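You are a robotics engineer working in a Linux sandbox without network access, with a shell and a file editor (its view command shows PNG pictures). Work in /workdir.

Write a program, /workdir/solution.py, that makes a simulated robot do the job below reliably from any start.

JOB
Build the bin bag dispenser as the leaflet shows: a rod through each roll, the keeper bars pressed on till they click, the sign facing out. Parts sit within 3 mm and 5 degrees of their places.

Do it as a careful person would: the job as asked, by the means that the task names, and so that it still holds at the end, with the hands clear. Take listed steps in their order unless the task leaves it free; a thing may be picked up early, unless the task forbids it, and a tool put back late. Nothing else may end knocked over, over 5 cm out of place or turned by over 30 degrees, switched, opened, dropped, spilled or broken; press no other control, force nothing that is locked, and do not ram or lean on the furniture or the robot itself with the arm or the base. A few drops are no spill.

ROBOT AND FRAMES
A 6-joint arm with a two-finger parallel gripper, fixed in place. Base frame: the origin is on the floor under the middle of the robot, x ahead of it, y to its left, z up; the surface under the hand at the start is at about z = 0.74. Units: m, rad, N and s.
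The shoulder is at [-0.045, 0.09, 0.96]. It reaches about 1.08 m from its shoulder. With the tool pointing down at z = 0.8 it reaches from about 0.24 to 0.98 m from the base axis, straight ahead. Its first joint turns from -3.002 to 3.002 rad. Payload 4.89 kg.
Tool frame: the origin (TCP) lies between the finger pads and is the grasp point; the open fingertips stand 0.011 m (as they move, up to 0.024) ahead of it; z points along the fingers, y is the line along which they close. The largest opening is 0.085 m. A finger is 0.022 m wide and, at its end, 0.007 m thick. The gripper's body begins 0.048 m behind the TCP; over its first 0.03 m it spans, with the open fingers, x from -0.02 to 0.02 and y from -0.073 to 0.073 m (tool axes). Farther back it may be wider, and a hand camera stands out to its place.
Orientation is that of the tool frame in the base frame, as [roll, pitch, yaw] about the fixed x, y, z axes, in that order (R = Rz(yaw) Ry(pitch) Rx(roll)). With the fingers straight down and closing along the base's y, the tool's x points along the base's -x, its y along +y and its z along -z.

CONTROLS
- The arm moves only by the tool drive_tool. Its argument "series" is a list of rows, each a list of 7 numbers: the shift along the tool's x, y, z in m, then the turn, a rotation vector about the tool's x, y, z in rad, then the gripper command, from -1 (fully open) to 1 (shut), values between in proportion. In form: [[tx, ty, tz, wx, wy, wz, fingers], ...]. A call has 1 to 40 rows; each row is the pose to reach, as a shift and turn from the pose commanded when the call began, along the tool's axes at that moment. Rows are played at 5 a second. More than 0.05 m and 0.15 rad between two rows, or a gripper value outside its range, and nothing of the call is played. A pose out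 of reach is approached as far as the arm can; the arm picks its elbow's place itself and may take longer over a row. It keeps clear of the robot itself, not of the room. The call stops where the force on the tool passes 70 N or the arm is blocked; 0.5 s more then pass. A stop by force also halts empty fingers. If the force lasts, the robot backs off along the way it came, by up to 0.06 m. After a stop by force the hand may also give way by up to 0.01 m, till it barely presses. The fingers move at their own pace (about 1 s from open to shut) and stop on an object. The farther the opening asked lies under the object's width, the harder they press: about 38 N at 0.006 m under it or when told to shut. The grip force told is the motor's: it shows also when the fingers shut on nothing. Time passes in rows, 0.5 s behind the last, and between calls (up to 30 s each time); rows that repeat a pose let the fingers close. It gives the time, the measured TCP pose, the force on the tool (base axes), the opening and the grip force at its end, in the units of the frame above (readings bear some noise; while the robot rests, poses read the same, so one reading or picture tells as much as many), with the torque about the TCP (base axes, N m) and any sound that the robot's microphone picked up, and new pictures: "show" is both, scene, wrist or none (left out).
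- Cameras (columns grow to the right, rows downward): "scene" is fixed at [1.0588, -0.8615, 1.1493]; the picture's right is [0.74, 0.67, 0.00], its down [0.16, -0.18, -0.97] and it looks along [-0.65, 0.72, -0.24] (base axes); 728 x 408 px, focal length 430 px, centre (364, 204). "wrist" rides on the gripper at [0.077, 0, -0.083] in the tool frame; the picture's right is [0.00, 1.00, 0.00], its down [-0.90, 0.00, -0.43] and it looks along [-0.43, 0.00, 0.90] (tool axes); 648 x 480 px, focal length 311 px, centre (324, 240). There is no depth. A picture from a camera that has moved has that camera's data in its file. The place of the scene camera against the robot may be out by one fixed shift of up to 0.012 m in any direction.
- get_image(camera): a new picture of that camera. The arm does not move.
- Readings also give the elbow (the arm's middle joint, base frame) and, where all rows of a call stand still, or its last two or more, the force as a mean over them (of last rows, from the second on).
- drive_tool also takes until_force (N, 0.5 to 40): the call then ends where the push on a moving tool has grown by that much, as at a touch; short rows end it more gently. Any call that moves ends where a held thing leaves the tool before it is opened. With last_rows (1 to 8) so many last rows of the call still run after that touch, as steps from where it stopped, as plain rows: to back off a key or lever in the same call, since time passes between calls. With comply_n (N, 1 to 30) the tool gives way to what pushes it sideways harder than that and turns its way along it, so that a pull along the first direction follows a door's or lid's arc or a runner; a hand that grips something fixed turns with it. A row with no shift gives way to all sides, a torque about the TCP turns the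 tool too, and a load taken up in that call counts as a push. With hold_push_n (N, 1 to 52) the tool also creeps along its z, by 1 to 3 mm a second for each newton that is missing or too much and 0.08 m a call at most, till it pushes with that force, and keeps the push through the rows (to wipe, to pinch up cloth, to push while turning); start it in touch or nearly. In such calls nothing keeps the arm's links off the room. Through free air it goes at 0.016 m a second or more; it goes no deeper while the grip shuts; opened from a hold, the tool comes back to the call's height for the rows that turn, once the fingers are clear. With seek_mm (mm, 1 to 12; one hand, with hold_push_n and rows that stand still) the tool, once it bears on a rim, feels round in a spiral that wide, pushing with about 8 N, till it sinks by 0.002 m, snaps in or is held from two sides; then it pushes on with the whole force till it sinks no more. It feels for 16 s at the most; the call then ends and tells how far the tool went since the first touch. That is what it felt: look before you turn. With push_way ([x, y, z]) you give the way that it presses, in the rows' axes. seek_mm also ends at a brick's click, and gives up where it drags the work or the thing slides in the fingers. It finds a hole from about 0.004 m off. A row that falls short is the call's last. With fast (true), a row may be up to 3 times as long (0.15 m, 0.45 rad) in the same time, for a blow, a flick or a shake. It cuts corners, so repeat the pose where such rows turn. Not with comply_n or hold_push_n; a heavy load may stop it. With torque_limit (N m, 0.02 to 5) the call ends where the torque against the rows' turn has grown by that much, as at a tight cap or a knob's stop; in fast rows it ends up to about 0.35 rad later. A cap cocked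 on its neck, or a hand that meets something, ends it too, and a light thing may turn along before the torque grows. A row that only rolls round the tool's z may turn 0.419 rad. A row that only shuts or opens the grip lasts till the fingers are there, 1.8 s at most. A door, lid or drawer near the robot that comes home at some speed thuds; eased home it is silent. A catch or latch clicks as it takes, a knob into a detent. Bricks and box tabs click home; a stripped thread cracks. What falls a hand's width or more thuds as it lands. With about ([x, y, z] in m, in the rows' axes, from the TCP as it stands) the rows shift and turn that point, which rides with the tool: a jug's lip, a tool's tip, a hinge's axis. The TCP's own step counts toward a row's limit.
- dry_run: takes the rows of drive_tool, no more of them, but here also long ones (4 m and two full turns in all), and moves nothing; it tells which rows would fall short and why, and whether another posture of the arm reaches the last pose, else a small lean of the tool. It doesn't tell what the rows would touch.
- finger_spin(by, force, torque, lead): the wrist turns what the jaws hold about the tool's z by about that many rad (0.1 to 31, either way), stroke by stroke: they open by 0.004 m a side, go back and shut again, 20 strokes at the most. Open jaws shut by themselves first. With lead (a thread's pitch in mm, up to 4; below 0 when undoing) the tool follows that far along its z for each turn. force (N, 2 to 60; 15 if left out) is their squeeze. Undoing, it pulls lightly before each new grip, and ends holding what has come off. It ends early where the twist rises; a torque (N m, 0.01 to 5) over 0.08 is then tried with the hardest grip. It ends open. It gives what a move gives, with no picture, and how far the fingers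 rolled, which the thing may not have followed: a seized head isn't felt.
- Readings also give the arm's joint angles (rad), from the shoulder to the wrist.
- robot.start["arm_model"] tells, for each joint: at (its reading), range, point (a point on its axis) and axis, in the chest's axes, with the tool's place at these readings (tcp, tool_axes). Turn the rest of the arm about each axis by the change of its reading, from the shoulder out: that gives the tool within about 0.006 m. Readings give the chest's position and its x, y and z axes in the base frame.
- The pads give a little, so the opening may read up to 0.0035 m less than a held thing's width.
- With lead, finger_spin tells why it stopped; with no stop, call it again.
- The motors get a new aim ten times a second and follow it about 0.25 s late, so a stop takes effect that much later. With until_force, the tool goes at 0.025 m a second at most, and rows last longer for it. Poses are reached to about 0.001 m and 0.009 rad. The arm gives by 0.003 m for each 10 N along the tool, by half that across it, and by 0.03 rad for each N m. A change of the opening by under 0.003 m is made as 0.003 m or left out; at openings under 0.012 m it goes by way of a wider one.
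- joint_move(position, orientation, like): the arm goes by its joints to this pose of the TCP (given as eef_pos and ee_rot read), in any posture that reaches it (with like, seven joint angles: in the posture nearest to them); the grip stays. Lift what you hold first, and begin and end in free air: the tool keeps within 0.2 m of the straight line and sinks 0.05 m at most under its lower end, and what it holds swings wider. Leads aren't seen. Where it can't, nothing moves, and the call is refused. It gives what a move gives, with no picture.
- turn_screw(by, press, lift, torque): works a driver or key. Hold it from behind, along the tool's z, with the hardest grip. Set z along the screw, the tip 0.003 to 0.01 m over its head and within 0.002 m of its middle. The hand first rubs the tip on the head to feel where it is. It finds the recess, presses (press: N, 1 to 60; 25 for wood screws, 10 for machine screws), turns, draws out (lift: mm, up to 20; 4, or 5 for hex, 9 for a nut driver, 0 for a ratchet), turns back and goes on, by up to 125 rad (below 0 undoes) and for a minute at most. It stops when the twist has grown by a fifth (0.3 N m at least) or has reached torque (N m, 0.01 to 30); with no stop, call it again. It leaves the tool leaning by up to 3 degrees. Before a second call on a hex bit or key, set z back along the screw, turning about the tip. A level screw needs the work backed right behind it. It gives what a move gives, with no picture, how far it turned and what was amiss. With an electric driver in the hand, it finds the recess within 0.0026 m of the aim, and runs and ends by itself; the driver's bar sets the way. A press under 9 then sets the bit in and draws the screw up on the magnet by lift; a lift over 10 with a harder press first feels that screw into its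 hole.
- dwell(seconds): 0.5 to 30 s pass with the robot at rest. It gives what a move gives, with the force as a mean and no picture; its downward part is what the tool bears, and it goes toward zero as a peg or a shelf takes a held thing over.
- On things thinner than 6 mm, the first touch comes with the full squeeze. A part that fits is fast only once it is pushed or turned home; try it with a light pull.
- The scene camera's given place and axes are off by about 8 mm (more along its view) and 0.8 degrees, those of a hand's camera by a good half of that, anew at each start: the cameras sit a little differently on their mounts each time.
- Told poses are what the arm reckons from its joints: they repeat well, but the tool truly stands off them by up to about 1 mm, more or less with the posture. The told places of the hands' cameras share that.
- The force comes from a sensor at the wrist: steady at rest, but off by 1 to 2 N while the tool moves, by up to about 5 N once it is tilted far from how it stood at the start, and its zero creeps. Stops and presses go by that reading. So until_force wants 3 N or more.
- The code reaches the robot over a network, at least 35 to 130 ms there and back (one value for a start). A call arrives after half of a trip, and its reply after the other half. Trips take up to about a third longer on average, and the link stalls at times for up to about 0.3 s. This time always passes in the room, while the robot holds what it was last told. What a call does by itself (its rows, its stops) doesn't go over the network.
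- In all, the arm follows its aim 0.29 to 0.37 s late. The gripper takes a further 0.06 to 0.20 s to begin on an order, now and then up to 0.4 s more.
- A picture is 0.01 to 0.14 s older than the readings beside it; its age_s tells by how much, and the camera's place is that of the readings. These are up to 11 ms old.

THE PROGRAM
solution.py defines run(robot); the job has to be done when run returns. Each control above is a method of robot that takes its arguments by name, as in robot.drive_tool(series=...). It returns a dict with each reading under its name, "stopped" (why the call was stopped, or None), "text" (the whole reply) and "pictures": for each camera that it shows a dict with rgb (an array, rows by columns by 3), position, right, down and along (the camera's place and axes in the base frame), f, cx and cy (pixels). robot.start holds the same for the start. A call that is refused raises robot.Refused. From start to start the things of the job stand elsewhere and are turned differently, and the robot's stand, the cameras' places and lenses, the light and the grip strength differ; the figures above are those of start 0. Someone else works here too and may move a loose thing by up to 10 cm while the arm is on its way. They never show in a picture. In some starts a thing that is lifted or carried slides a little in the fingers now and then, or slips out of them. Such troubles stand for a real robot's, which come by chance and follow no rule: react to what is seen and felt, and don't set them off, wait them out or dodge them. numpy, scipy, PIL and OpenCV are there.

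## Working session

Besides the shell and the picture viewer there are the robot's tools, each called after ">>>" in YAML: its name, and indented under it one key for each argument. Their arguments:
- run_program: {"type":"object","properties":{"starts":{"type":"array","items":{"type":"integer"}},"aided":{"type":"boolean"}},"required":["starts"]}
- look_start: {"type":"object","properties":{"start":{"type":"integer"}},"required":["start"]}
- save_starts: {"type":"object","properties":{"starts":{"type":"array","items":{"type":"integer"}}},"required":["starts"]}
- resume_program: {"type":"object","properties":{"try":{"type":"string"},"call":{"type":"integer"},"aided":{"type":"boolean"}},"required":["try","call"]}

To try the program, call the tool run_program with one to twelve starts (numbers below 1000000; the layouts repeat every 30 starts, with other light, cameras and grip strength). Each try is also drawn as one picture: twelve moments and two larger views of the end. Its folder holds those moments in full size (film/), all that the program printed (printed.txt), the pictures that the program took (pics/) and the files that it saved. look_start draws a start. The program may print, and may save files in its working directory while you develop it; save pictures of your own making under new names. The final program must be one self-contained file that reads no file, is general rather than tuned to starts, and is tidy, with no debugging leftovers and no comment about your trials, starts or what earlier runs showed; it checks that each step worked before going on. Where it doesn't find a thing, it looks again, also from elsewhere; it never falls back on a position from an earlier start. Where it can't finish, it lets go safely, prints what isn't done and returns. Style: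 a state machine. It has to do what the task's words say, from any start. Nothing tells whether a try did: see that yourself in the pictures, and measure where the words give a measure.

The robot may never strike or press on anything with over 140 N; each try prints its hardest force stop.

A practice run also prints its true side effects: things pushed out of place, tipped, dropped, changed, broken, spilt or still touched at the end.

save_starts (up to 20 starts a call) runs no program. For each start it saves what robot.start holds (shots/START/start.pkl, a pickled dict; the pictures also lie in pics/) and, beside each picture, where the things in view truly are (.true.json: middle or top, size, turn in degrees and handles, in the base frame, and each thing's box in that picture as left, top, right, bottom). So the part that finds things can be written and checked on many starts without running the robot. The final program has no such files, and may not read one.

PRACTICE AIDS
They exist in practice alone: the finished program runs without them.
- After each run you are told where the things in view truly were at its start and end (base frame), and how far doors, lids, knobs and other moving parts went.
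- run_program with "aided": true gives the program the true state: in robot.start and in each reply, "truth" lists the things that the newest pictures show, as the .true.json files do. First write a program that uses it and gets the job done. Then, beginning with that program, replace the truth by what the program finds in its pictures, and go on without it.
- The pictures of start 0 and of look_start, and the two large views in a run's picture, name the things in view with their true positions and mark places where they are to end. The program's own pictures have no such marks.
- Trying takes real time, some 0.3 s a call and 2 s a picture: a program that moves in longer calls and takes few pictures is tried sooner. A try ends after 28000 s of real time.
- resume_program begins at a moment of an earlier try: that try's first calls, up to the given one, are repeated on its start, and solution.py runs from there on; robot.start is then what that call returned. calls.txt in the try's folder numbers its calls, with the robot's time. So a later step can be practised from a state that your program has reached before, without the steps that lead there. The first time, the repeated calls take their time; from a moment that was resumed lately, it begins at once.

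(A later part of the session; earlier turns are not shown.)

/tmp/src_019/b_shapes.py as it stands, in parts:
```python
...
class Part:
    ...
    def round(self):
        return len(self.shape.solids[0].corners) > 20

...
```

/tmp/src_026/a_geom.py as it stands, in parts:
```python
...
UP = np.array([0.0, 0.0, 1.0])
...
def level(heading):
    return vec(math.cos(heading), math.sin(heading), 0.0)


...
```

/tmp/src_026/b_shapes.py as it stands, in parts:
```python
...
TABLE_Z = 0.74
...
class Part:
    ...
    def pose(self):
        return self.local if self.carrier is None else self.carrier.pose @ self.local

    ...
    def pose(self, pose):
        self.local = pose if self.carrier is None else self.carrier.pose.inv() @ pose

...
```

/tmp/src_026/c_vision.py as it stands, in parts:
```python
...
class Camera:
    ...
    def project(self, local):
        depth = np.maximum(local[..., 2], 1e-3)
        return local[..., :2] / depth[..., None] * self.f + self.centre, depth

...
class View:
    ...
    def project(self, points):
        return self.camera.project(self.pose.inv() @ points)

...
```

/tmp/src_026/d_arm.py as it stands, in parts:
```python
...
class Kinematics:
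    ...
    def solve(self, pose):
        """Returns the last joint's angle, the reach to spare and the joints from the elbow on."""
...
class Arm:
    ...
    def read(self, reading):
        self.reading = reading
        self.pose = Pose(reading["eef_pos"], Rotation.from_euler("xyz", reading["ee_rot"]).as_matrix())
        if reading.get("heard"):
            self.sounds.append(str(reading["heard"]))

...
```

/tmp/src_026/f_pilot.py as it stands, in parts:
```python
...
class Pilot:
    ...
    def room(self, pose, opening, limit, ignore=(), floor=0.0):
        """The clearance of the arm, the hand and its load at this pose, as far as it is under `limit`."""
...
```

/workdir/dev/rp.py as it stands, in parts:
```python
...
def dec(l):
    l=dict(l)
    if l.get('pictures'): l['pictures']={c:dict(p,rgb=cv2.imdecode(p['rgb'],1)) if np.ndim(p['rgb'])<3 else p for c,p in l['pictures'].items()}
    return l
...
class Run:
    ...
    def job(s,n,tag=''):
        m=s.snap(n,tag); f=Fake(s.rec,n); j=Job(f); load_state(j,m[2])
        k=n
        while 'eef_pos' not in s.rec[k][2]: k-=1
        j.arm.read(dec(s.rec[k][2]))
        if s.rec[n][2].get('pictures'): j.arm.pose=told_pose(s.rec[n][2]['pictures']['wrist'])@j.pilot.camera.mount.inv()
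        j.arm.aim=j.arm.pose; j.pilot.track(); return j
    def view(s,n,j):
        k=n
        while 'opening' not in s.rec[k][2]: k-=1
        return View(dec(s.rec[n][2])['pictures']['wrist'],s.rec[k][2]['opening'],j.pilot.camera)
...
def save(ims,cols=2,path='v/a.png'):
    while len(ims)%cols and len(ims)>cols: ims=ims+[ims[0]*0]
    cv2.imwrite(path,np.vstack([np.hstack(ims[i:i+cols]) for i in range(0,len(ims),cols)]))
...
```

>>> run_program:
  starts: [0,1,2,3,4,5,6,7,10,11]
  aided: true

```text
start 0: the program ran to its end; ended at 412 s after 191 calls; force stops 0; side effects: none; picture: runs/026_start0/film.png
truly, at the start (base frame, m): dispenser base middle [0.403, 0.422, 0.752], turned 129.0 degrees; side plate middle [0.505, 0.29, 0.779], turned -49.0 degrees; side plate middle [0.534, 0.256, 0.779], turned -49.0 degrees; rod middle [0.188, 0.595, 0.76], turned -29.0 degrees; black bag roll middle [0.171, 0.773, 0.822], turned -11.0 degrees; rod middle [0.222, 0.575, 0.76], turned -29.0 degrees; green bag roll middle [0.318, 0.759, 0.822], turned 0.0 degrees; rod middle [0.257, 0.556, 0.76], turned -29.0 degrees; blue bag roll middle [0.079, 0.623, 0.822], turned 114.0 degrees; colour sign middle [0.564, 0.222, 0.764], turned -139.0 degrees; keeper bar middle [0.603, 0.188, 0.748], turned -44.0 degrees; keeper bar middle [0.804, 0.287, 0.748], turned -56.0 degrees; rod rest middle [0.224, 0.575, 0.751], turned 61.0 degrees; dispenser leaflet middle [0.668, 0.59, 0.873], turned -46.0 degrees
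truly, at the end (base frame, m): dispenser base middle [0.403, 0.422, 0.752], turned 129.0 degrees; side plate middle [0.335, 0.489, 0.781], turned -51.0 degrees; side plate middle [0.455, 0.342, 0.781], turned -51.0 degrees; rod middle [0.188, 0.595, 0.76], turned -29.0 degrees; black bag roll middle [0.171, 0.773, 0.822], turned -11.0 degrees; rod middle [0.227, 0.581, 0.76], turned -30.0 degrees; green bag roll middle [0.318, 0.759, 0.822], turned 0.0 degrees; rod middle [0.258, 0.556, 0.76], turned -29.0 degrees; blue bag roll middle [0.506, 0.261, 0.782], turned 131.0 degrees; colour sign middle [0.564, 0.222, 0.764], turned -139.0 degrees; keeper bar middle [0.603, 0.188, 0.748], turned -44.0 degrees; keeper bar middle [0.804, 0.287, 0.748], turned -56.0 degrees; rod rest middle [0.224, 0.575, 0.751], turned 61.0 degrees
Setback while trying to thread a rod into the roll: there is no room to thread the rod.
Setback while trying to thread a rod into the roll: there is no room to thread the rod.
Setback while trying to thread a rod into the roll: there is no room to thread the rod.
Setback while trying to thread a rod into the roll: there is no room to thread the rod.
Setback while trying to thread a rod into the roll: there is no room to thread the rod.
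Setback while trying to thread a rod into the roll: there is no room to thread the rod.
Setback while trying to thread a rod into the roll: there is no room to thread the rod.
Not done: blue roll, green roll, black roll, keeper bar, keeper bar, sign.

start 1: the program ran to its end; ended at 842 s after 432 calls; force stops 0; side effects: none; picture: runs/026_start1/film.png
truly, at the start (base frame, m): dispenser base middle [0.573, 0.537, 0.752], turned -49.0 degrees; side plate middle [0.68, 0.407, 0.779], turned -37.0 degrees; side plate middle [0.716, 0.38, 0.779], turned -37.0 degrees; rod middle [0.314, 0.68, 0.76], turned -44.0 degrees; black bag roll middle [0.314, 0.803, 0.822], turned 112.0 degrees; rod middle [0.342, 0.652, 0.76], turned -44.0 degrees; green bag roll middle [0.468, 0.777, 0.822], turned 82.0 degrees; rod middle [0.371, 0.624, 0.76], turned -44.0 degrees; blue bag roll middle [0.211, 0.688, 0.822], turned -38.0 degrees; colour sign middle [0.753, 0.353, 0.764], turned -127.0 degrees; keeper bar middle [0.774, 0.286, 0.748], turned -45.0 degrees; keeper bar middle [0.811, 0.233, 0.748], turned -29.0 degrees; plate rack middle [0.716, 0.38, 0.75], turned -37.0 degrees
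truly, at the end (base frame, m): dispenser base middle [0.574, 0.538, 0.752], turned -49.0 degrees; side plate middle [0.644, 0.473, 0.781], turned -49.0 degrees; side plate middle [0.518, 0.616, 0.781], turned -49.0 degrees; rod middle [0.581, 0.543, 0.796], turned 41.0 degrees; black bag roll middle [0.527, 0.498, 0.792], turned -139.0 degrees; rod middle [0.636, 0.591, 0.796], turned 41.0 degrees; green bag roll middle [0.581, 0.544, 0.792], turned -139.0 degrees; rod middle [0.527, 0.497, 0.796], turned 41.0 degrees; blue bag roll middle [0.634, 0.591, 0.792], turned 41.0 degrees; colour sign middle [0.488, 0.463, 0.766], turned -49.0 degrees; keeper bar middle [0.518, 0.616, 0.815], turned -49.0 degrees; keeper bar middle [0.644, 0.473, 0.815], turned 131.0 degrees; dispenser leaflet middle [0.734, 0.732, 0.873], turned -46.0 degrees; plate rack middle [0.716, 0.38, 0.75], turned -36.0 degrees
Setback while trying to stand a side plate in its channel: the side plate does not go home.
The dispenser is built.

start 2: the program ran to its end; ended at 855 s after 429 calls; force stops 0; side effects: none; picture: runs/026_start2/film.png
truly, at the start (base frame, m): dispenser base middle [0.449, 0.497, 0.752], turned -36.0 degrees; side plate middle [0.571, 0.354, 0.779], turned -42.0 degrees; side plate middle [0.605, 0.324, 0.779], turned -42.0 degrees; rod middle [0.287, 0.69, 0.76], turned -47.0 degrees; black bag roll middle [0.162, 0.746, 0.822], turned 136.0 degrees; rod middle [0.315, 0.661, 0.76], turned -47.0 degrees; green bag roll middle [0.269, 0.915, 0.822], turned 10.0 degrees; rod middle [0.342, 0.631, 0.76], turned -47.0 degrees; blue bag roll middle [0.067, 0.7, 0.822], turned 100.0 degrees; colour sign middle [0.639, 0.294, 0.764],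 turned -132.0 degrees; keeper bar middle [0.671, 0.235, 0.748], turned 140.0 degrees; keeper bar middle [0.714, 0.178, 0.748], turned 128.0 degrees; rod rest middle [0.315, 0.66, 0.751], turned 43.0 degrees
truly, at the end (base frame, m): dispenser base middle [0.45, 0.497, 0.752], turned -36.0 degrees; side plate middle [0.533, 0.451, 0.781], turned -36.0 degrees; side plate middle [0.378, 0.561, 0.781], turned -36.0 degrees; rod middle [0.455, 0.506, 0.796], turned -125.0 degrees; black bag roll middle [0.414, 0.448, 0.792], turned -125.0 degrees; rod middle [0.497, 0.565, 0.796], turned 55.0 degrees; green bag roll middle [0.455, 0.506, 0.792], turned -125.0 degrees; rod middle [0.413, 0.448, 0.796], turned 55.0 degrees; blue bag roll middle [0.497, 0.566, 0.792], turned -126.0 degrees; colour sign middle [0.383, 0.405, 0.766], turned -36.0 degrees; keeper bar middle [0.378, 0.561, 0.815], turned 144.0 degrees; keeper bar middle [0.533, 0.451, 0.815], turned 144.0 degrees; plate rack middle [0.607, 0.323, 0.75], turned -42.0 degrees; dispenser leaflet middle [0.628, 0.749, 0.873], turned -49.0 degrees; rod rest middle [0.316, 0.659, 0.751], turned 43.0 degrees
Setback while trying to stand the sign in its slot: the sign does not go home.
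The dispenser is built.

start 3: the program ran to its end; ended at 825 s after 373 calls; force stops 0; side effects: none; picture: runs/026_start3/film.png
truly, at the start (base frame, m): dispenser base middle [0.456, 0.56, 0.752], turned -56.0 degrees; side plate middle [0.575, 0.433, 0.779], turned -44.0 degrees; side plate middle [0.608, 0.402, 0.779], turned -44.0 degrees; rod middle [0.264, 0.745, 0.76], turned -42.0 degrees; black bag roll middle [0.145, 0.755, 0.822], turned 38.0 degrees; rod middle [0.293, 0.718, 0.76], turned -42.0 degrees; green bag roll middle [0.245, 0.902, 0.822], turned -72.0 degrees; rod middle [0.323, 0.692, 0.76], turned -42.0 degrees; blue bag roll middle [0.104, 0.836, 0.822], turned 149.0 degrees; colour sign middle [0.64, 0.371, 0.764], turned -134.0 degrees; keeper bar middle [0.706, 0.328, 0.748], turned -42.0 degrees; keeper bar middle [0.721, 0.28, 0.748], turned 138.0 degrees; plate rack middle [0.608, 0.402, 0.75], turned -44.0 degrees
truly, at the end (base frame, m): dispenser base middle [0.456, 0.56, 0.752], turned -56.0 degrees; side plate middle [0.517, 0.486, 0.781], turned -56.0 degrees; side plate middle [0.412, 0.645, 0.781], turned -56.0 degrees; rod middle [0.405, 0.526, 0.796], turned -146.0 degrees; black bag roll middle [0.404, 0.526, 0.792], turned -146.0 degrees; rod middle [0.524, 0.607, 0.796], turned 34.0 degrees; green bag roll middle [0.464, 0.566, 0.792], turned 34.0 degrees; rod middle [0.464, 0.566, 0.796], turned -146.0 degrees; blue bag roll middle [0.523, 0.606, 0.792], turned 34.0 degrees; colour sign middle [0.362, 0.497, 0.766], turned -56.0 degrees; keeper bar middle [0.517, 0.486, 0.815], turned 124.0 degrees; keeper bar middle [0.412, 0.645, 0.815], turned -56.0 degrees; plate rack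 middle [0.607, 0.403, 0.75], turned -44.0 degrees; dispenser leaflet middle [0.661, 0.741, 0.873], turned -46.0 degrees; rod rest middle [0.294, 0.718, 0.751], turned 48.0 degrees
The dispenser is built.

start 4: the program ran to its end; ended at 853 s after 407 calls; force stops 0; side effects: none; picture: runs/026_start4/film.png
truly, at the start (base frame, m): dispenser base middle [0.448, 0.47, 0.752], turned -44.0 degrees; side plate middle [0.546, 0.358, 0.779], turned -45.0 degrees; side plate middle [0.578, 0.326, 0.779], turned -45.0 degrees; rod middle [0.236, 0.661, 0.76], turned -42.0 degrees; black bag roll middle [0.102, 0.695, 0.822], turned -103.0 degrees; rod middle [0.266, 0.634, 0.76], turned -42.0 degrees; green bag roll middle [0.317, 0.871, 0.822], turned -31.0 degrees; rod middle [0.296, 0.608, 0.76], turned -42.0 degrees; blue bag roll middle [0.21, 0.751, 0.822], turned -64.0 degrees; colour sign middle [0.61, 0.295, 0.764], turned -135.0 degrees; keeper bar middle [0.702, 0.289, 0.748], turned -31.0 degrees; keeper bar middle [0.709, 0.152, 0.748], turned 151.0 degrees; plate rack middle [0.578, 0.326, 0.75], turned -45.0 degrees
truly, at the end (base frame, m): dispenser base middle [0.448, 0.47, 0.752], turned -44.0 degrees; side plate middle [0.524, 0.412, 0.781], turned -44.0 degrees; side plate middle [0.387, 0.544, 0.781], turned -44.0 degrees; rod middle [0.404, 0.426, 0.796], turned -134.0 degrees; black bag roll middle [0.405, 0.427, 0.792], turned 46.0 degrees; rod middle [0.505, 0.531, 0.796], turned -134.0 degrees; green bag roll middle [0.455, 0.479, 0.792], turned -134.0 degrees; rod middle [0.454, 0.478, 0.796], turned -134.0 degrees; blue bag roll middle [0.506, 0.53, 0.792], turned 46.0 degrees; colour sign middle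 [0.368, 0.389, 0.766], turned -44.0 degrees; keeper bar middle [0.387, 0.544, 0.815], turned 136.0 degrees; keeper bar middle [0.524, 0.412, 0.815], turned 136.0 degrees; dispenser leaflet middle [0.606, 0.648, 0.873], turned -45.0 degrees; plate rack middle [0.578, 0.326, 0.75], turned -45.0 degrees
The dispenser is built.

start 5: the program ran to its end; ended at 981 s after 436 calls; force stops 0; side effects: none; picture: runs/026_start5/film.png
truly, at the start (base frame, m): dispenser base middle [0.564, 0.43, 0.752], turned -43.0 degrees; side plate middle [0.668, 0.322, 0.779], turned -45.0 degrees; side plate middle [0.7, 0.29, 0.779], turned -45.0 degrees; rod middle [0.368, 0.63, 0.76], turned -33.0 degrees; black bag roll middle [0.254, 0.512, 0.822], turned -140.0 degrees; rod middle [0.402, 0.609, 0.76], turned -33.0 degrees; green bag roll middle [0.496, 0.802, 0.822], turned 87.0 degrees; rod middle [0.436, 0.587, 0.76], turned -33.0 degrees; blue bag roll middle [0.257, 0.698, 0.822], turned -73.0 degrees; colour sign middle [0.732, 0.258, 0.764], turned -135.0 degrees; keeper bar middle [0.781, 0.208, 0.748], turned -48.0 degrees; keeper bar middle [0.841, 0.124, 0.748], turned -75.0 degrees; slide clicker middle [0.124, 0.76, 0.749], turned -49.0 degrees; travel mouse middle [0.039, 0.81, 0.754], turned -40.0 degrees; notepad middle [0.219, 0.849, 0.75], turned -35.0 degrees; rod rest middle [0.403, 0.608, 0.751], turned 57.0 degrees
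truly, at the end (base frame, m): dispenser base middle [0.564, 0.43, 0.752], turned -43.0 degrees; side plate middle [0.64, 0.372, 0.781], turned -44.0 degrees; side plate middle [0.501, 0.502, 0.781], turned -43.0 degrees; rod middle [0.522, 0.384, 0.796], turned 47.0 degrees; black bag roll middle [0.521, 0.385, 0.792], turned -133.0 degrees; rod middle [0.57, 0.436, 0.796], turned -133.0 degrees; green bag roll middle [0.57, 0.437, 0.792], turned -134.0 degrees; rod middle [0.621, 0.489, 0.796], turned 47.0 degrees; blue bag roll middle [0.619, 0.489, 0.792], turned 47.0 degrees; colour sign middle [0.485, 0.347, 0.766], turned -43.0 degrees; keeper bar middle [0.64, 0.372, 0.815], turned -44.0 degrees; keeper bar middle [0.501, 0.502, 0.815], turned -43.0 degrees; plate rack middle [0.723, 0.309, 0.75], turned -47.0 degrees; dispenser leaflet middle [0.744, 0.627, 0.873], turned -50.0 degrees
Setback while trying to thread a rod into the roll: the rod missed the bore.
Setback while trying to thread a rod into the roll: the plate rack is not where it was.
Setback while trying to lay a roll in the rack: the green roll is not where it was.
The dispenser is built.

start 6: the program ran to its end; ended at 913 s after 370 calls; force stops 0; side effects: none; picture: runs/026_start6/film.png
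truly, at the start (base frame, m): dispenser base middle [0.391, 0.363, 0.752], turned -42.0 degrees; side plate middle [0.523, 0.262, 0.779], turned -50.0 degrees; side plate middle [0.552, 0.228, 0.779], turned -50.0 degrees; rod middle [0.193, 0.516, 0.76], turned -31.0 degrees; black bag roll middle [0.091, 0.629, 0.822], turned 103.0 degrees; rod middle [0.227, 0.495, 0.76], turned -31.0 degrees; green bag roll middle [0.19, 0.693, 0.822], turned 135.0 degrees; rod middle [0.262, 0.474, 0.76], turned -31.0 degrees; blue bag roll middle [0.039, 0.532, 0.822], turned 130.0 degrees; colour sign middle [0.581, 0.193, 0.764], turned -140.0 degrees; keeper bar middle [0.699, 0.179, 0.748], turned -41.0 degrees; keeper bar middle [0.717, 0.07, 0.748], turned -58.0 degrees; plate rack middle [0.552, 0.228, 0.75], turned -50.0 degrees
truly, at the end (base frame, m): dispenser base middle [0.391, 0.363, 0.752], turned -42.0 degrees; side plate middle [0.468, 0.307, 0.781], turned -42.0 degrees; side plate middle [0.329, 0.435, 0.781], turned -42.0 degrees; rod middle [0.397, 0.372, 0.796], turned 48.0 degrees; black bag roll middle [0.523, 0.234, 0.782], turned 130.0 degrees; rod middle [0.446, 0.425, 0.796], turned -133.0 degrees; green bag roll middle [0.398, 0.372, 0.792], turned -132.0 degrees; rod middle [0.259, 0.469, 0.76], turned -32.0 degrees; blue bag roll middle [0.446, 0.424, 0.792], turned -133.0 degrees; colour sign middle [0.58, 0.194, 0.764], turned -140.0 degrees; keeper bar middle [0.699, 0.179, 0.748], turned -41.0 degrees; keeper bar middle [0.717, 0.07, 0.748], turned -58.0 degrees; rod rest middle [0.229, 0.496, 0.751], turned 58.0 degrees; dispenser leaflet middle [0.489, 0.619, 0.873], turned -45.0 degrees
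Setback while trying to thread a rod into the roll: the arm was held up on its way.
Setback while trying to thread a rod into the roll: the arm was held up on its way.
Setback while trying to get clear and look again: the arm was held up on its way.
Setback while trying to thread a rod into the roll: the arm was held up on its way.
Setback while trying to thread a rod into the roll: the arm was held up on its way.
Setback while trying to thread a rod into the roll: the arm was held up on its way.
Setback while trying to thread a rod into the roll: the arm was held up on its way.
Setback while trying to thread a rod into the roll: the arm was held up on its way.
Not done: black roll, keeper bar, keeper bar, sign.

start 7: the program ran to its end; ended at 320 s after 142 calls; force stops 0; side effects: none; picture: runs/026_start7/film.png
truly, at the start (base frame, m): dispenser base middle [0.382, 0.447, 0.752], turned 138.0 degrees; side plate middle [0.522, 0.36, 0.779], turned -42.0 degrees; side plate middle [0.556, 0.33, 0.779], turned -42.0 degrees; rod middle [0.225, 0.653, 0.76], turned -50.0 degrees; black bag roll middle [0.325, 0.819, 0.822], turned -144.0 degrees; rod middle [0.251, 0.622, 0.76], turned -50.0 degrees; green bag roll middle [0.115, 0.776, 0.822], turned 66.0 degrees; rod middle [0.276, 0.591, 0.76], turned -50.0 degrees; blue bag roll middle [0.049, 0.659, 0.822], turned 164.0 degrees; colour sign middle [0.589, 0.3, 0.764], turned -132.0 degrees; keeper bar middle [0.614, 0.173, 0.748], turned -40.0 degrees; keeper bar middle [0.703, 0.134, 0.748], turned -21.0 degrees; plate rack middle [0.556, 0.33, 0.75], turned -42.0 degrees; rod rest middle [0.252, 0.621, 0.751], turned 40.0 degrees; dispenser leaflet middle [0.627, 0.611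, 0.873], turned -42.0 degrees
truly, at the end (base frame, m): dispenser base middle [0.382, 0.447, 0.752], turned 138.0 degrees; side plate middle [0.305, 0.504, 0.781], turned -42.0 degrees; side plate middle [0.446, 0.376, 0.781], turned -42.0 degrees; rod middle [0.225, 0.653, 0.76], turned -50.0 degrees; black bag roll middle [0.325, 0.819, 0.822], turned -144.0 degrees; rod middle [0.251, 0.622, 0.76], turned -50.0 degrees; green bag roll middle [0.115, 0.776, 0.822], turned 66.0 degrees; blue bag roll middle [0.049, 0.657, 0.822], turned 170.0 degrees; colour sign middle [0.589, 0.3, 0.764], turned -132.0 degrees; keeper bar middle [0.614, 0.173, 0.748], turned -40.0 degrees; keeper bar middle [0.703, 0.134, 0.748], turned -21.0 degrees; slide clicker middle [-0.018, 0.76, 0.749], turned -49.0 degrees; rod rest middle [0.252, 0.621, 0.751], turned 40.0 degrees; notepad middle [0.078, 0.849, 0.75], turned -35.0 degrees; travel mouse middle [-0.103, 0.81, 0.754], turned -40.0 degrees
Setback while trying to lay a roll in the rack: the blue roll sits askew in the fingers.
Setback while trying to lay a roll in the rack: the fingers met something on the way down to the blue roll.
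Setback while trying to lay a roll in the rack: the fingers met something on the way down to the blue roll.
Setback while trying to lay a roll in the rack: the fingers met something on the way down to the blue roll.
Setback while trying to lay a roll in the rack: the fingers met something on the way down to the blue roll.
Setback while trying to lay a roll in the rack: the fingers met something on the way down to the blue roll.
Setback while trying to lay a roll in the rack: the fingers met something on the way down to the blue roll.
Not done: blue roll, green roll, black roll, keeper bar, keeper bar, sign.

start 10: the program ran to its end; ended at 864 s after 392 calls; force stops 0; side effects: none; picture: runs/026_start10/film.png
truly, at the start (base frame, m): dispenser base middle [0.454, 0.382, 0.752], turned -45.0 degrees; side plate middle [0.613, 0.271, 0.779], turned -48.0 degrees; side plate middle [0.643, 0.238, 0.779], turned -48.0 degrees; rod middle [0.293, 0.556, 0.76], turned -45.0 degrees; black bag roll middle [0.146, 0.502, 0.822], turned 117.0 degrees; rod middle [0.321, 0.528, 0.76], turned -45.0 degrees; green bag roll middle [0.302, 0.667, 0.822], turned 42.0 degrees; rod middle [0.349, 0.499, 0.76], turned -45.0 degrees; blue bag roll middle [0.193, 0.59, 0.822], turned 57.0 degrees; colour sign middle [0.674, 0.205, 0.764], turned -138.0 degrees; keeper bar middle [0.76, 0.198, 0.748], turned 140.0 degrees; keeper bar middle [0.727, 0.072, 0.748], turned -44.0 degrees; dispenser leaflet middle [0.599, 0.604, 0.873], turned -40.0 degrees; rod rest middle [0.322, 0.527, 0.751], turned 45.0 degrees; plate rack middle [0.643, 0.238, 0.75], turned -48.0 degrees
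truly, at the end (base frame, m): dispenser base middle [0.454, 0.382, 0.752], turned -45.0 degrees; side plate middle [0.529, 0.322, 0.781], turned -45.0 degrees; side plate middle [0.393, 0.455, 0.781], turned -45.0 degrees; rod middle [0.411, 0.338, 0.796], turned -134.0 degrees; black bag roll middle [0.411, 0.339, 0.792], turned -135.0 degrees; rod middle [0.513, 0.44, 0.796], turned -134.0 degrees; green bag roll middle [0.461, 0.39, 0.792], turned -134.0 degrees; rod middle [0.461, 0.39, 0.796], turned 46.0 degrees; blue bag roll middle [0.513, 0.44, 0.792], turned 45.0 degrees; colour sign middle [0.374, 0.301, 0.766], turned -44.0 degrees; keeper bar middle [0.529, 0.322, 0.815], turned -45.0 degrees; keeper bar middle [0.393, 0.455, 0.815], turned 135.0 degrees; dispenser leaflet middle [0.599, 0.604, 0.873], turned -40.0 degrees; plate rack middle [0.644, 0.238, 0.75], turned -48.0 degrees; rod rest middle [0.321, 0.527, 0.751], turned 45.0 degrees
The dispenser is built.

start 11: the program ran to its end; ended at 795 s after 340 calls; force stops 0; side effects: bd roll black on the floor; picture: runs/026_start11/film.png
truly, at the start (base frame, m): dispenser base middle [0.481, 0.453, 0.752], turned -45.0 degrees; side plate middle [0.598, 0.322, 0.779], turned -45.0 degrees; side plate middle [0.629, 0.29, 0.779], turned -45.0 degrees; rod middle [0.293, 0.627, 0.76], turned -45.0 degrees; black bag roll middle [0.165, 0.595, 0.822], turned 29.0 degrees; rod middle [0.321, 0.598, 0.76], turned -45.0 degrees; green bag roll middle [0.228, 0.785, 0.822], turned 38.0 degrees; rod middle [0.349, 0.57, 0.76], turned -45.0 degrees; blue bag roll middle [0.347, 0.829, 0.822], turned -40.0 degrees; colour sign middle [0.661, 0.258, 0.764], turned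 -135.0 degrees; keeper bar middle [0.745, 0.098, 0.748], turned 149.0 degrees; keeper bar middle [0.699, 0.199, 0.748], turned 147.0 degrees; plate rack middle [0.629, 0.29, 0.75], turned -45.0 degrees; dispenser leaflet middle [0.676, 0.648, 0.873], turned -45.0 degrees
truly, at the end (base frame, m): dispenser base middle [0.481, 0.453, 0.752], turned -45.0 degrees; side plate middle [0.555, 0.393, 0.781], turned -45.0 degrees; side plate middle [0.421, 0.527, 0.781], turned -45.0 degrees; rod middle [0.293, 0.627, 0.76], turned -45.0 degrees; black bag roll middle [0.252, 0.628, 0.026], turned -68.0 degrees; green bag roll middle [0.488, 0.46, 0.792], turned -135.0 degrees; blue bag roll middle [0.538, 0.511, 0.792], turned 45.0 degrees; colour sign middle [0.661, 0.258, 0.764], turned -135.0 degrees; keeper bar middle [0.745, 0.098, 0.748], turned 149.0 degrees; keeper bar middle [0.699, 0.199, 0.748], turned 147.0 degrees; sweeper wheel middle [1.066, 0.059, 0.774], turned -135.0 degrees; sweeper wheel middle [1.103, 0.022, 0.774], turned -135.0 degrees; dust drawer middle [1.061, -0.064, 0.764], turned -45.0 degrees; dust drawer middle [1.001, -0.124, 0.764], turned -45.0 degrees; sweeper wheel middle [1.14, -0.014, 0.774], turned -135.0 degrees; wheel cradle middle [1.121, 0.004, 0.759], turned -45.0 degrees
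Setback while trying to stand a side plate in its channel: the part has slipped out of the fingers.
Setback while trying to lay a roll in the rack: the part has slipped out of the fingers.
Setback while trying to lay a roll in the rack: the black roll has not been found.
Setback while trying to lay a roll in the rack: there is no room to take the black roll.
Setback while trying to lay a roll in the rack: there is no room to take the black roll.
Setback while trying to lay a roll in the rack: there is no room to take the black roll.
Setback while trying to lay a roll in the rack: there is no room to take the black roll.
Setback while trying to lay a roll in the rack: there is no room to take the black roll.
Not done: black roll, keeper bar, keeper bar, sign.
```

```bash
cd /workdir; grep -h VERDICT runs/026_start{1,2,3,4,5,10}/log.txt; dev/lg 26_0 | sed -n '/== LAY/,$p' | head -24; echo; ALL=1 dev/lg 26_6 | grep -B6 -A3 "held up" | head -60 | cut -c1-200
```

```text
VERDICT 11 side 0.2, side 1.2, rod 1.7(0.8), black 0.7(-0.6), rod 0.8(0.7), green 0.8(0.1), rod 0.4(0.1), blue 2.0(-0.6), colour 0.2, keeper 1.2, keeper 0.2
VERDICT 11 side 1.8, side 1.0, rod 1.3(-1.2), black 1.2(-0.3), rod 2.0(-1.9), green 1.3(-1.2), rod 1.3(-1.1), blue 2.9(-2.5), colour 0.2, keeper 1.0, keeper 1.8
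VERDICT 11 side 0.9, side 1.1, rod 0.8(-0.3), black 0.9(-0.9), rod 1.1(-0.9), green 0.5(-0.5), rod 0.5(-0.5), blue 1.0(-0.7), colour 0.9, keeper 0.9, keeper 1.1
VERDICT 11 side 1.1, side 0.9, rod 1.1(-1.1), black 1.6(-1.1), rod 2.0(-1.4), green 1.8(-1.2), rod 1.2(-1.2), blue 1.5(0.0), colour 1.3, keeper 0.9, keeper 1.1
VERDICT 11 side 0.6, side 0.4, rod 0.7(0.7), black 0.8(-0.8), rod 1.5(0.3), green 0.9(-0.4), rod 1.4(1.4), blue 1.3(-0.0), colour 1.3, keeper 0.6, keeper 0.4
VERDICT 11 side 0.8, side 1.5, rod 0.9(0.7), black 1.2(-0.0), rod 1.0(0.7), green 0.9(-0.7), rod 0.9(-0.7), blue 1.0(0.7), colour 0.7, keeper 0.8, keeper 1.5
== LAY 68 t 140.4 cpu 45
  seen#70 blue roll True 100/100/82 err [1.7, -0.9, 0.3] tilt 0
  grip blue roll [-0.    -0.055  0.005] [ 0.   -0.75 -0.66] cpu 49
  one#72 blue roll True [0.78, 0.84, 0.83] err [1.6, -0.9, 0.6] tilt 0
    .74 t=156.3 8r 7 [0.0802, 0.629, 0.8772] F[0.5, 1.6, 0.9] o=0.0701
  load#78 blue roll 78/78/85 [-37.7, -0.0, 38.9] pitch 41.1 slope -89.8 err [2.0, -1.2, 0.6] tilt 0
  load#80 blue roll 76/87/88 [-37.9, -0.0, 38.9] pitch 41.1 slope 0.0 err [1.6, -0.5, 0.8] tilt 90
  one#80 plate rack True [0.98, 0.88, 0.98] err [1.3, 1.2, 0.9] tilt 0
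    .82 t=180.0 11r 4.5 [0.4652, 0.225, 0.7875] F[1.2, 0.6, 1.6] o=0.0515 TOUCH 11
  seen#87 plate rack True 85/100/81 err [1.2, 1.3, 0.9] tilt 0
  seen#87 blue roll True 100/100/94 err [1.1, 1.2, 0.7] tilt 90
== THREAD 87 t 187.4 cpu 57
  seen#89 rod rest True 65/52/73 err [0.2, 0.6, 0.9] tilt 0
  one#91 rod rest True [0.69, 0.59, 0.95] err [-0.1, 0.4, 0.9] tilt 0
    .93 t=198.6 8r 7 [0.2037, 0.5389, 0.775] F[1.2, 0.8, 0.6] o=0.0224
  load#97 rod 86/66/97 [-31.7, 0.2, 30.2] pitch 24.9 slope 0.1 err [1.5, 0.5, 1.1] tilt 90
  seen#99 plate rack True 80/96/77 err [1.2, 1.1, 0.9] tilt 0
  seen#99 blue roll True 100/100/93 err [0.9, 1.1, 0.7] tilt 90
!! there is no room to thread the rod
== THREAD 100 t 209.8 cpu 61
  seen#102 plate rack True 91/96/76 err [1.0, 1.1, 0.9] tilt 0
  seen#102 blue roll True 100/100/93 err [0.9, 1.2, 0.7] tilt 90
!! there is no room to thread the rod
    .104 t=222.1 14r 5 [0.2034, 0.5391, 0.7757] F[0.1, 0.2, 1.1] o=0.0115 TOUCH 14

    .250 t=568.1 4r  [0.2305, 0.4388, 0.8357] F[2.2, 0.4, -0.5] o=0.0122
  load#251 rod 81/94/99 [-35.4, -0.0, 34.4] pitch 24.9 slope 0.3 err [0.2, 0.7, 0.9] tilt 90
    .252 t=576.4 27r  [0.5746, 0.1977, 1.0285] F[0.6, 0.1, -0.5] o=0.0122
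  seen#253 plate rack True 68/100/89 err [0.3, 0.6, 1.2] tilt 0
  seen#253 black roll True 100/100/90 err [0.3, -0.2, 1.0] tilt 90
    .254 t=583.6 28r  [0.7182, 0.3957, 0.8543] F[-0.9, -1.0, -0.3] o=0.0122 STOP stopped in row 26: the arm was blocked; the commanded pose i
!! the arm was held up on its way
    .255 t=585.1 3r  [0.7182, 0.3957, 0.8839] F[-0.8, -1.7, -1.0] o=0.0122
    .256 t=586.7 4r  [0.7184, 0.3961, 0.9147] F[-0.6, -1.6, -0.9] o=0.0122
== THREAD 257 t 586.7 cpu 142
    .258 t=593.1 25r  [0.5742, 0.1973, 1.0289] F[0.4, -0.1, -0.2] o=0.0122
  seen#259 plate rack True 78/100/87 err [0.1, 0.3, 1.2] tilt 0
  seen#259 black roll True 100/100/90 err [0.1, -0.6, 1.0] tilt 90
    .260 t=599.5 28r  [0.7234, 0.4025, 0.8623] F[-0.5, -1.2, -1.0] o=0.0122 STOP stopped in row 26: the arm was blocked; the commanded pose i
!! the arm was held up on its way
    .261 t=601.6 3r  [0.7096, 0.3913, 0.8659] F[-1.2, -1.8, -1.3] o=0.0122 STOP stopped in row 3: the arm was blocked (hand on something out
!! the arm was held up on its way
    .262 t=603.1 3r  [0.7096, 0.3912, 0.8959] F[-0.3, -1.1, -0.8] o=0.0115
    .263 t=604.7 4r  [0.71, 0.3915, 0.9259] F[-0.6, -1.1, -0.9] o=0.0115
    .264 t=613.3 38r  [0.2363, 0.4309, 0.8271] F[0.9, 0.7, -0.3] o=0.0115
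--
    .285 t=663.0 4r  [0.2359, 0.4321, 0.8381] F[1.3, 0.0, -0.3] o=0.0115
  load#286 rod 89/81/99 [-33.6, -0.1, 37.2] pitch -25.8 slope -0.3 err [0.6, -1.2, -0.1] tilt 90
    .287 t=671.2 26r  [0.5742, 0.1963, 1.0283] F[0.4, -0.4, -0.4] o=0.0115
  seen#288 plate rack True 78/100/88 err [-0.1, 0.5, 1.2] tilt 0
  seen#288 black roll True 100/100/90 err [-0.0, -0.4, 1.0] tilt 90
    .289 t=678.3 28r  [0.714, 0.3934, 0.8712] F[-0.6, -1.4, -0.6] o=0.0115 STOP stopped in row 26: the arm was blocked; the commanded pose i
!! the arm was held up on its way
    .290 t=679.8 3r  [0.7142, 0.3933, 0.901] F[-0.5, -1.5, -1.2] o=0.0115
    .291 t=681.4 4r  [0.7139, 0.3932, 0.931] F[0.1, -1.6, -1.1] o=0.0115
== THREAD 292 t 681.4 cpu 150
    .293 t=687.8 24r  [0.5735, 0.1974, 1.0293] F[0.6, -0.1, -0.2] o=0.0115
  seen#294 plate rack True 75/100/91 err [-0.2, 0.4, 1.2] tilt 0
  seen#294 black roll True 100/100/91 err [-0.1, -0.5, 1.0] tilt 90
    .295 t=695.0 28r  [0.7169, 0.3954, 0.8707] F[0.0, -1.0, -0.6] o=0.0115 STOP stopped in row 26: the arm was blocked (hand on something ou
!! the arm was held up on its way
    .296 t=696.5 3r  [0.7172, 0.3953, 0.9002] F[-0.5, -1.4, -0.5] o=0.0115
    .297 t=698.1 4r  [0.7163, 0.395, 0.931] F[-0.5, -1.7, -0.9] o=0.0115
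    .298 t=707.2 40r  [0.3593, 0.5142, 1.0903] F[0.7, -2.2, -0.2] o=0.0115
--
    .320 t=766.8 4r  [0.2362, 0.4315, 0.8383] F[1.9, 0.8, -0.6] o=0.0115
  load#321 rod 90/87/99 [-32.0, -0.0, 35.7] pitch -25.8 slope -0.2 err [-0.1, -1.2, 0.4] tilt 90
    .322 t=773.6 26r  [0.5749, 0.1977, 1.0284] F[0.4, 0.0, -0.8] o=0.0115
  seen#323 plate rack True 83/100/88 err [0.0, 0.6, 1.2] tilt 0
  seen#323 black roll True 100/100/89 err [0.1, -0.3, 1.0] tilt 90
    .324 t=780.8 28r  [0.7143, 0.3945, 0.8629] F[-0.9, -1.1, -0.6] o=0.0115 STOP stopped in row 26: the arm was blocked; the commanded pose i
!! the arm was held up on its way
    .325 t=782.2 3r  [0.7141, 0.3945, 0.8934] F[-1.4, -1.0, -1.0] o=0.0115
    .326 t=783.9 4r  [0.714, 0.3943, 0.9228] F[0.1, -1.1, -0.8] o=0.0115
== THREAD 327 t 783.9 cpu 157
    .328 t=791.7 25r  [0.5744, 0.1972, 1.0296] F[0.2, -0.2, -0.2] o=0.0115
  seen#329 plate rack True 86/100/89 err [0.1, 0.3, 1.2] tilt 0
  seen#329 black roll True 100/100/90 err [0.1, -0.6, 1.0] tilt 90
    .330 t=798.8 28r  [0.7113, 0.3921, 0.8705] F[-0.2, -1.4, -0.9] o=0.0115 STOP stopped in row 26: the arm was blocked; the commanded pose i
!! the arm was held up on its way
    .331 t=800.3 3r  [0.7113, 0.3918, 0.9004] F[-0.3, -1.3, -1.2] o=0.0115
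    .332 t=801.9 4r  [0.7111, 0.3929, 0.9302] F[-0.7, -1.2, -0.9] o=0.0115
    .333 t=811.1 40r  [0.357, 0.511, 1.0904] F[-0.1, -1.6, -0.3] o=0.0115
--
    .355 t=869.9 4r  [0.2359, 0.4314, 0.8377] F[2.0, 0.7, 0.1] o=0.0115
```

```bash
cd /workdir; dev/lg 26_7 | sed -n '/== LAY/,$p' | head -30; echo; ALL=1 dev/lg 26_11 | sed -n '/== LAY 2/,$p' | grep -B14 -A12 "slipped" | head -60
```

```text
== LAY 68 t 145.2 cpu 50
  seen#70 blue roll True 96/96/80 err [0.3, -1.0, -0.0] tilt 0
  grip blue roll [ 0.004 -0.055  0.003] [-0.58 -0.48 -0.66] cpu 53
  one#72 blue roll True [0.73, 0.91, 0.88] err [0.1, -1.0, 0.0] tilt 0
    .74 t=161.1 8r 7 [0.0535, 0.6621, 0.8768] F[-1.6, 0.2, 0.3] o=0.0703
!! the blue roll sits askew in the fingers
    .81 t=191.3 14r 5 [0.0529, 0.6624, 0.9059] F[-1.7, -0.1, 0.4] o=0.0511 TOUCH 8
  find#92 blue roll True 72/85/75 [0.049 0.657 0.823]
  fallen#92 blue roll True table [0.049 0.657 0.823] [-0. -1.  0.] err [0.1, -1.0, 0.1] tilt 0
== LAY 92 t 215.0 cpu 80
  seen#94 blue roll True 95/95/80 err [0.2, -1.0, -0.0] tilt 0
  grip blue roll [ 0.003 -0.055  0.004] [-0.38 -0.65 -0.66] cpu 83
  one#96 blue roll True [0.76, 0.84, 0.86] err [0.4, -1.0, 0.1] tilt 0
    .98 t=236.1 8r 7 [0.0518, 0.6626, 0.8826] F[-1.6, -0.3, 1.3] o=0.0703 TOUCH 8
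!! the fingers met something on the way down to the blue roll
== LAY 100 t 239.1 cpu 83
  seen#102 blue roll True 96/96/80 err [0.3, -1.0, -0.1] tilt 0
  grip blue roll [ 0.003 -0.055  0.004] [-0.38 -0.65 -0.66] cpu 87
  one#104 blue roll True [0.76, 0.87, 0.86] err [0.5, -1.0, 0.1] tilt 0
    .106 t=252.7 8r 7 [0.0524, 0.6623, 0.8821] F[-1.7, -0.4, 1.8] o=0.0703 TOUCH 8
!! the fingers met something on the way down to the blue roll
== LAY 108 t 255.6 cpu 88
  seen#110 blue roll True 96/96/80 err [0.0, -1.0, -0.2] tilt 0
  grip blue roll [ 0.003 -0.055  0.005] [-0.38 -0.65 -0.66] cpu 91
  one#112 blue roll True [0.76, 0.86, 0.86] err [0.4, -1.0, 0.2] tilt 0
    .114 t=268.1 8r 7 [0.0516, 0.6618, 0.8809] F[-1.6, -0.3, 0.8] o=0.0703 TOUCH 8
!! the fingers met something on the way down to the blue roll
== LAY 116 t 271.1 cpu 91
  seen#118 blue roll True 95/95/80 err [0.4, -1.0, -0.1] tilt 0
  grip blue roll [ 0.003 -0.055  0.005] [-0.38 -0.65 -0.66] cpu 94

== LAY 252 t 566.9 cpu 148
    .253 t=571.2 13r  [0.182, 0.6554, 1.1281] F[-1.0, -0.4, -0.3] o=0.0852
  seen#254 black roll True 94/94/76 err [0.8, -0.5, 0.0] tilt 0
  grip black roll [-0.    -0.055  0.005] [ 0.   -0.75 -0.66] cpu 151
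    .255 t=575.7 8r  [0.166, 0.6003, 0.9367] F[-2.0, -0.7, -1.0] o=0.0704
  one#256 black roll True [0.75, 0.82, 0.82] err [0.6, -0.5, 0.9] tilt 0
    .257 t=577.5 4r  [0.1657, 0.6011, 0.9066] F[-1.8, 0.1, -1.0] o=0.0704
    .258 t=579.8 8r 7 [0.1657, 0.6013, 0.8763] F[-2.1, -0.8, -1.2] o=0.0704
    .259 t=582.0 1r  [0.1657, 0.6013, 0.8765] F[-2.0, -0.7, -0.9] o=0.052
    .260 t=583.3 3r  [0.1657, 0.6011, 0.9074] F[-1.8, -0.5, -3.2] o=0.052
    .261 t=584.9 4r  [0.1654, 0.6018, 0.9371] F[-2.1, -0.4, -3.3] o=0.052
  load#262 black roll 75/70/84 [-37.4, -0.0, 38.7] pitch 40.7 slope -89.6 err [0.8, -1.6, 1.1] tilt 0
    .263 t=589.9 28r  [0.1877, 0.5883, 1.0901] F[-2.3, -0.3, -1.6] o=0.0 heard:thud, thud STOP stopped in row 6: the held thing left the tool; the commande
!! the part has slipped out of the fingers
    .264 t=591.3 1r  [0.1879, 0.5889, 1.09] F[-2.2, -0.8, -1.5] o=0.01
    .265 t=595.7 18r  [0.098, 0.6085, 1.0689] F[-0.8, -0.4, 0.2] o=0.0852
    .267 t=599.4 14r  [0.1586, 0.4988, 1.0683] F[-0.9, -0.3, 0.3] o=0.0852
    .269 t=603.2 14r  [0.2725, 0.5514, 1.0684] F[-0.7, 0.0, -0.6] o=0.0852
    .271 t=611.4 36r  [0.2125, 0.6637, 1.0687] F[-0.9, -1.2, -1.1] o=0.0852
  find#272 black roll False  [0.    0.    0.822]
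  fallen#272 black roll False heap [0.187 0.586 0.77 ] [-0.01 -1.    0.05] err [-70.8, -744.6, -8.2] tilt 90
    .273 t=623.5 14r  [0.0411, 0.6213, 1.1731] F[-1.1, -0.6, 0.2] o=0.0852
    .275 t=627.2 14r  [0.149, 0.4934, 1.1737] F[-0.8, -0.2, 0.9] o=0.0852
    .277 t=630.9 14r  [0.3263, 0.5302, 1.1734] F[-0.9, -0.5, 0.0] o=0.0852
    .279 t=639.2 36r  [0.2135, 0.6516, 1.1737] F[-0.9, -0.6, -0.4] o=0.0852
  find#280 black roll False  [0.    0.    0.822]
```

```bash
cd /workdir; cat > /tmp/t5.py <<'EOF'
exec(open('dev/rp.py').read())
R=Run('26_6')
for n in (254,261,295): print(R.rec[n][2]['stopped'],R.rec[n][2]['ee_rot'],R.rec[n][2]['joint angles'],R.rec[n][2]['elbow'])
j=R.job(254); print(j.arm.pose.R[:,2], j.pilot.kinematics.solve(j.arm.pose)[2].round(3), j.pilot.room(j.arm.pose,0.012,0.1))
print([(t['name'],t['centre']) for t in R.rec[253][2]['truth']])
EOF
python /tmp/t5.py; ls runs/026_start6/film
```

```text
stopped in row 26: the arm was blocked; the commanded pose is now the measured one [-3.14, 0.433, 0.695] [0.403, 1.091, 0.0, 0.588, 1.26, 1.689, 2.876] [0.404, 0.155, 1.156]
stopped in row 3: the arm was blocked (hand on something outside); the commanded pose is now the measured one [-3.133, 0.469, 0.696] [0.403, 1.086, 0.0, 0.567, 1.199, 1.693, 2.88] [0.403, 0.1541, 1.1581]
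stopped in row 26: the arm was blocked (hand on something outside); the commanded pose is now the measured one [3.141, 0.438, 0.697] [0.405, 1.084, 0.0, 0.559, 1.222, 1.693, 2.876] [0.402, 0.1539, 1.159]
[-0.32329163 -0.26747947 -0.9077099 ] [[0.407 0.148 1.156]
 [0.765 0.301 1.114]
 [0.712 0.425 1.114]
 [0.796 0.46  1.074]
 [0.777 0.444 1.02 ]] 0.023254245102685304
[('dispenser base', [0.391, 0.363, 0.752]), ('side plate', [0.468, 0.307, 0.781]), ('side plate', [0.329, 0.435, 0.781]), ('rod', [0.397, 0.372, 0.796]), ('black bag roll', [0.523, 0.234, 0.782]), ('rod', [0.446, 0.425, 0.796]), ('green bag roll', [0.398, 0.372, 0.792]), ('rod', [0.599, 0.181, 0.989]), ('blue bag roll', [0.446, 0.424, 0.792]), ('colour sign', [0.58, 0.194, 0.764]), ('keeper bar', [0.699, 0.179, 0.748]), ('keeper bar', [0.717, 0.07, 0.748]), ('plate rack', [0.551, 0.228, 0.75])]
00_0s.png
01_23s.png
02_92s.png
03_120s.png
04_160s.png
05_228s.png
06_287s.png
07_405s.png
08_510s.png
09_634s.png
10_884s.png
11_913s.png
```

View /workdir/runs/026_start6/film.png

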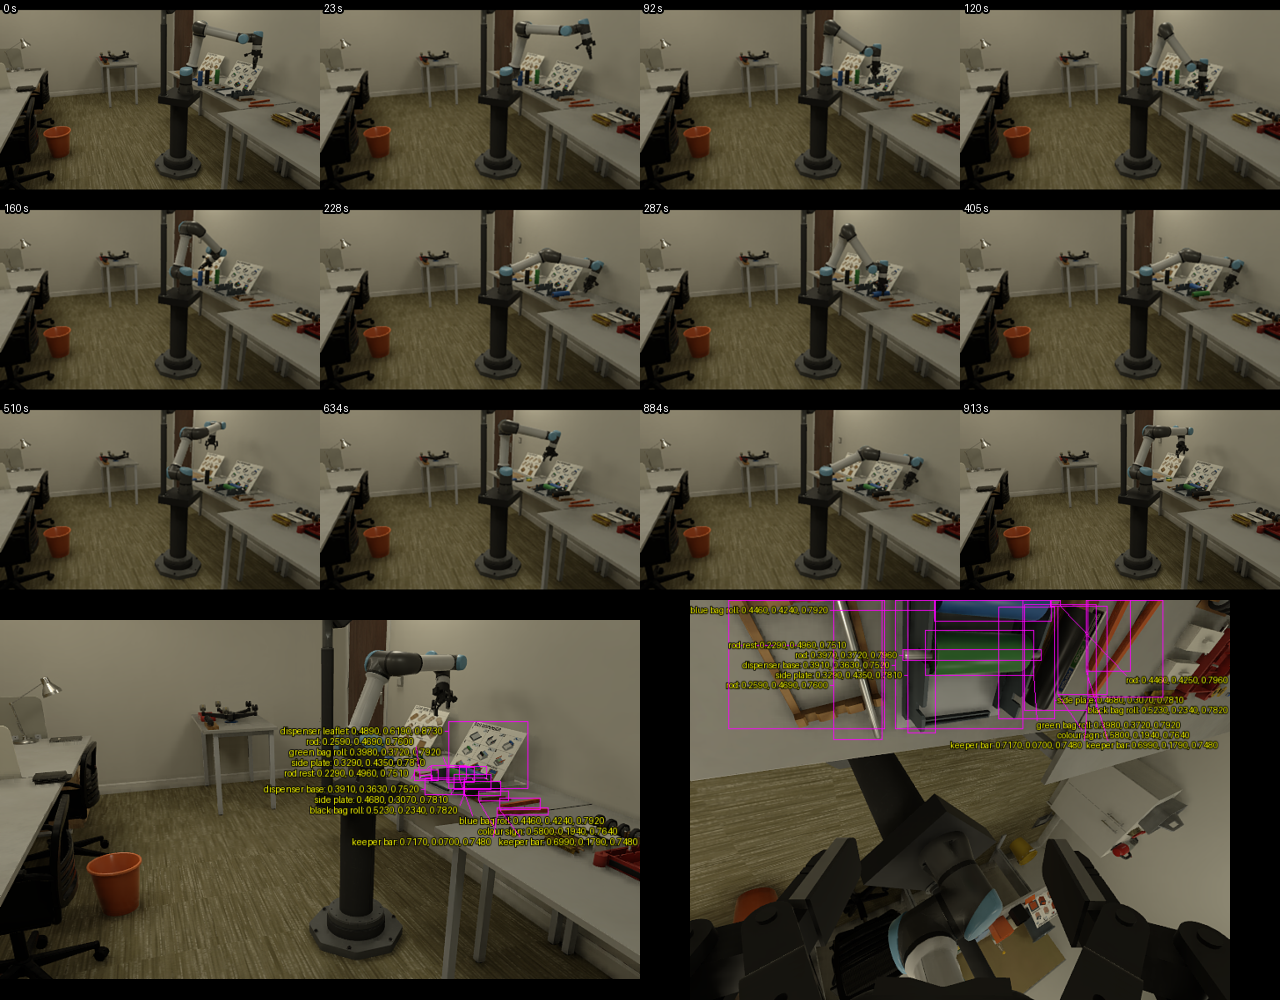

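```bash
cd /workdir; cat > /tmp/t6.py <<'EOF'
exec(open('dev/rp.py').read())
R=Run('26_6'); j=R.job(30)
ns=[n for n in range(1,25) if R.rec[n][0]=='get_image']
ims=[]
for n in ns[4:8]:
    v=R.view(n,j); im=cv2.cvtColor(np.asarray(dec(R.rec[n][2])['pictures']['wrist']['rgb']),cv2.COLOR_RGB2BGR).copy()
    im=np.clip(im*1.4,0,255).astype(np.uint8)
    for d in (0.35,0.85,0.9,0.95,1.0):
        P=np.array([level(math.pi/4)*d+level(-math.pi/4)*s+UP*TABLE_Z for s in np.arange(-0.8,0.8,0.04)])
        px,dep=v.project(P)
        for p,z in zip(px,dep):
            if z>0.05 and abs(p).max()<2000: cv2.circle(im,tuple(int(a) for a in p),1,(0,0,255) if d!=0.9 else (0,255,0),-1)
    ims.append(im)
save(ims)
EOF
python /tmp/t6.py
```

```text
(no output)
```

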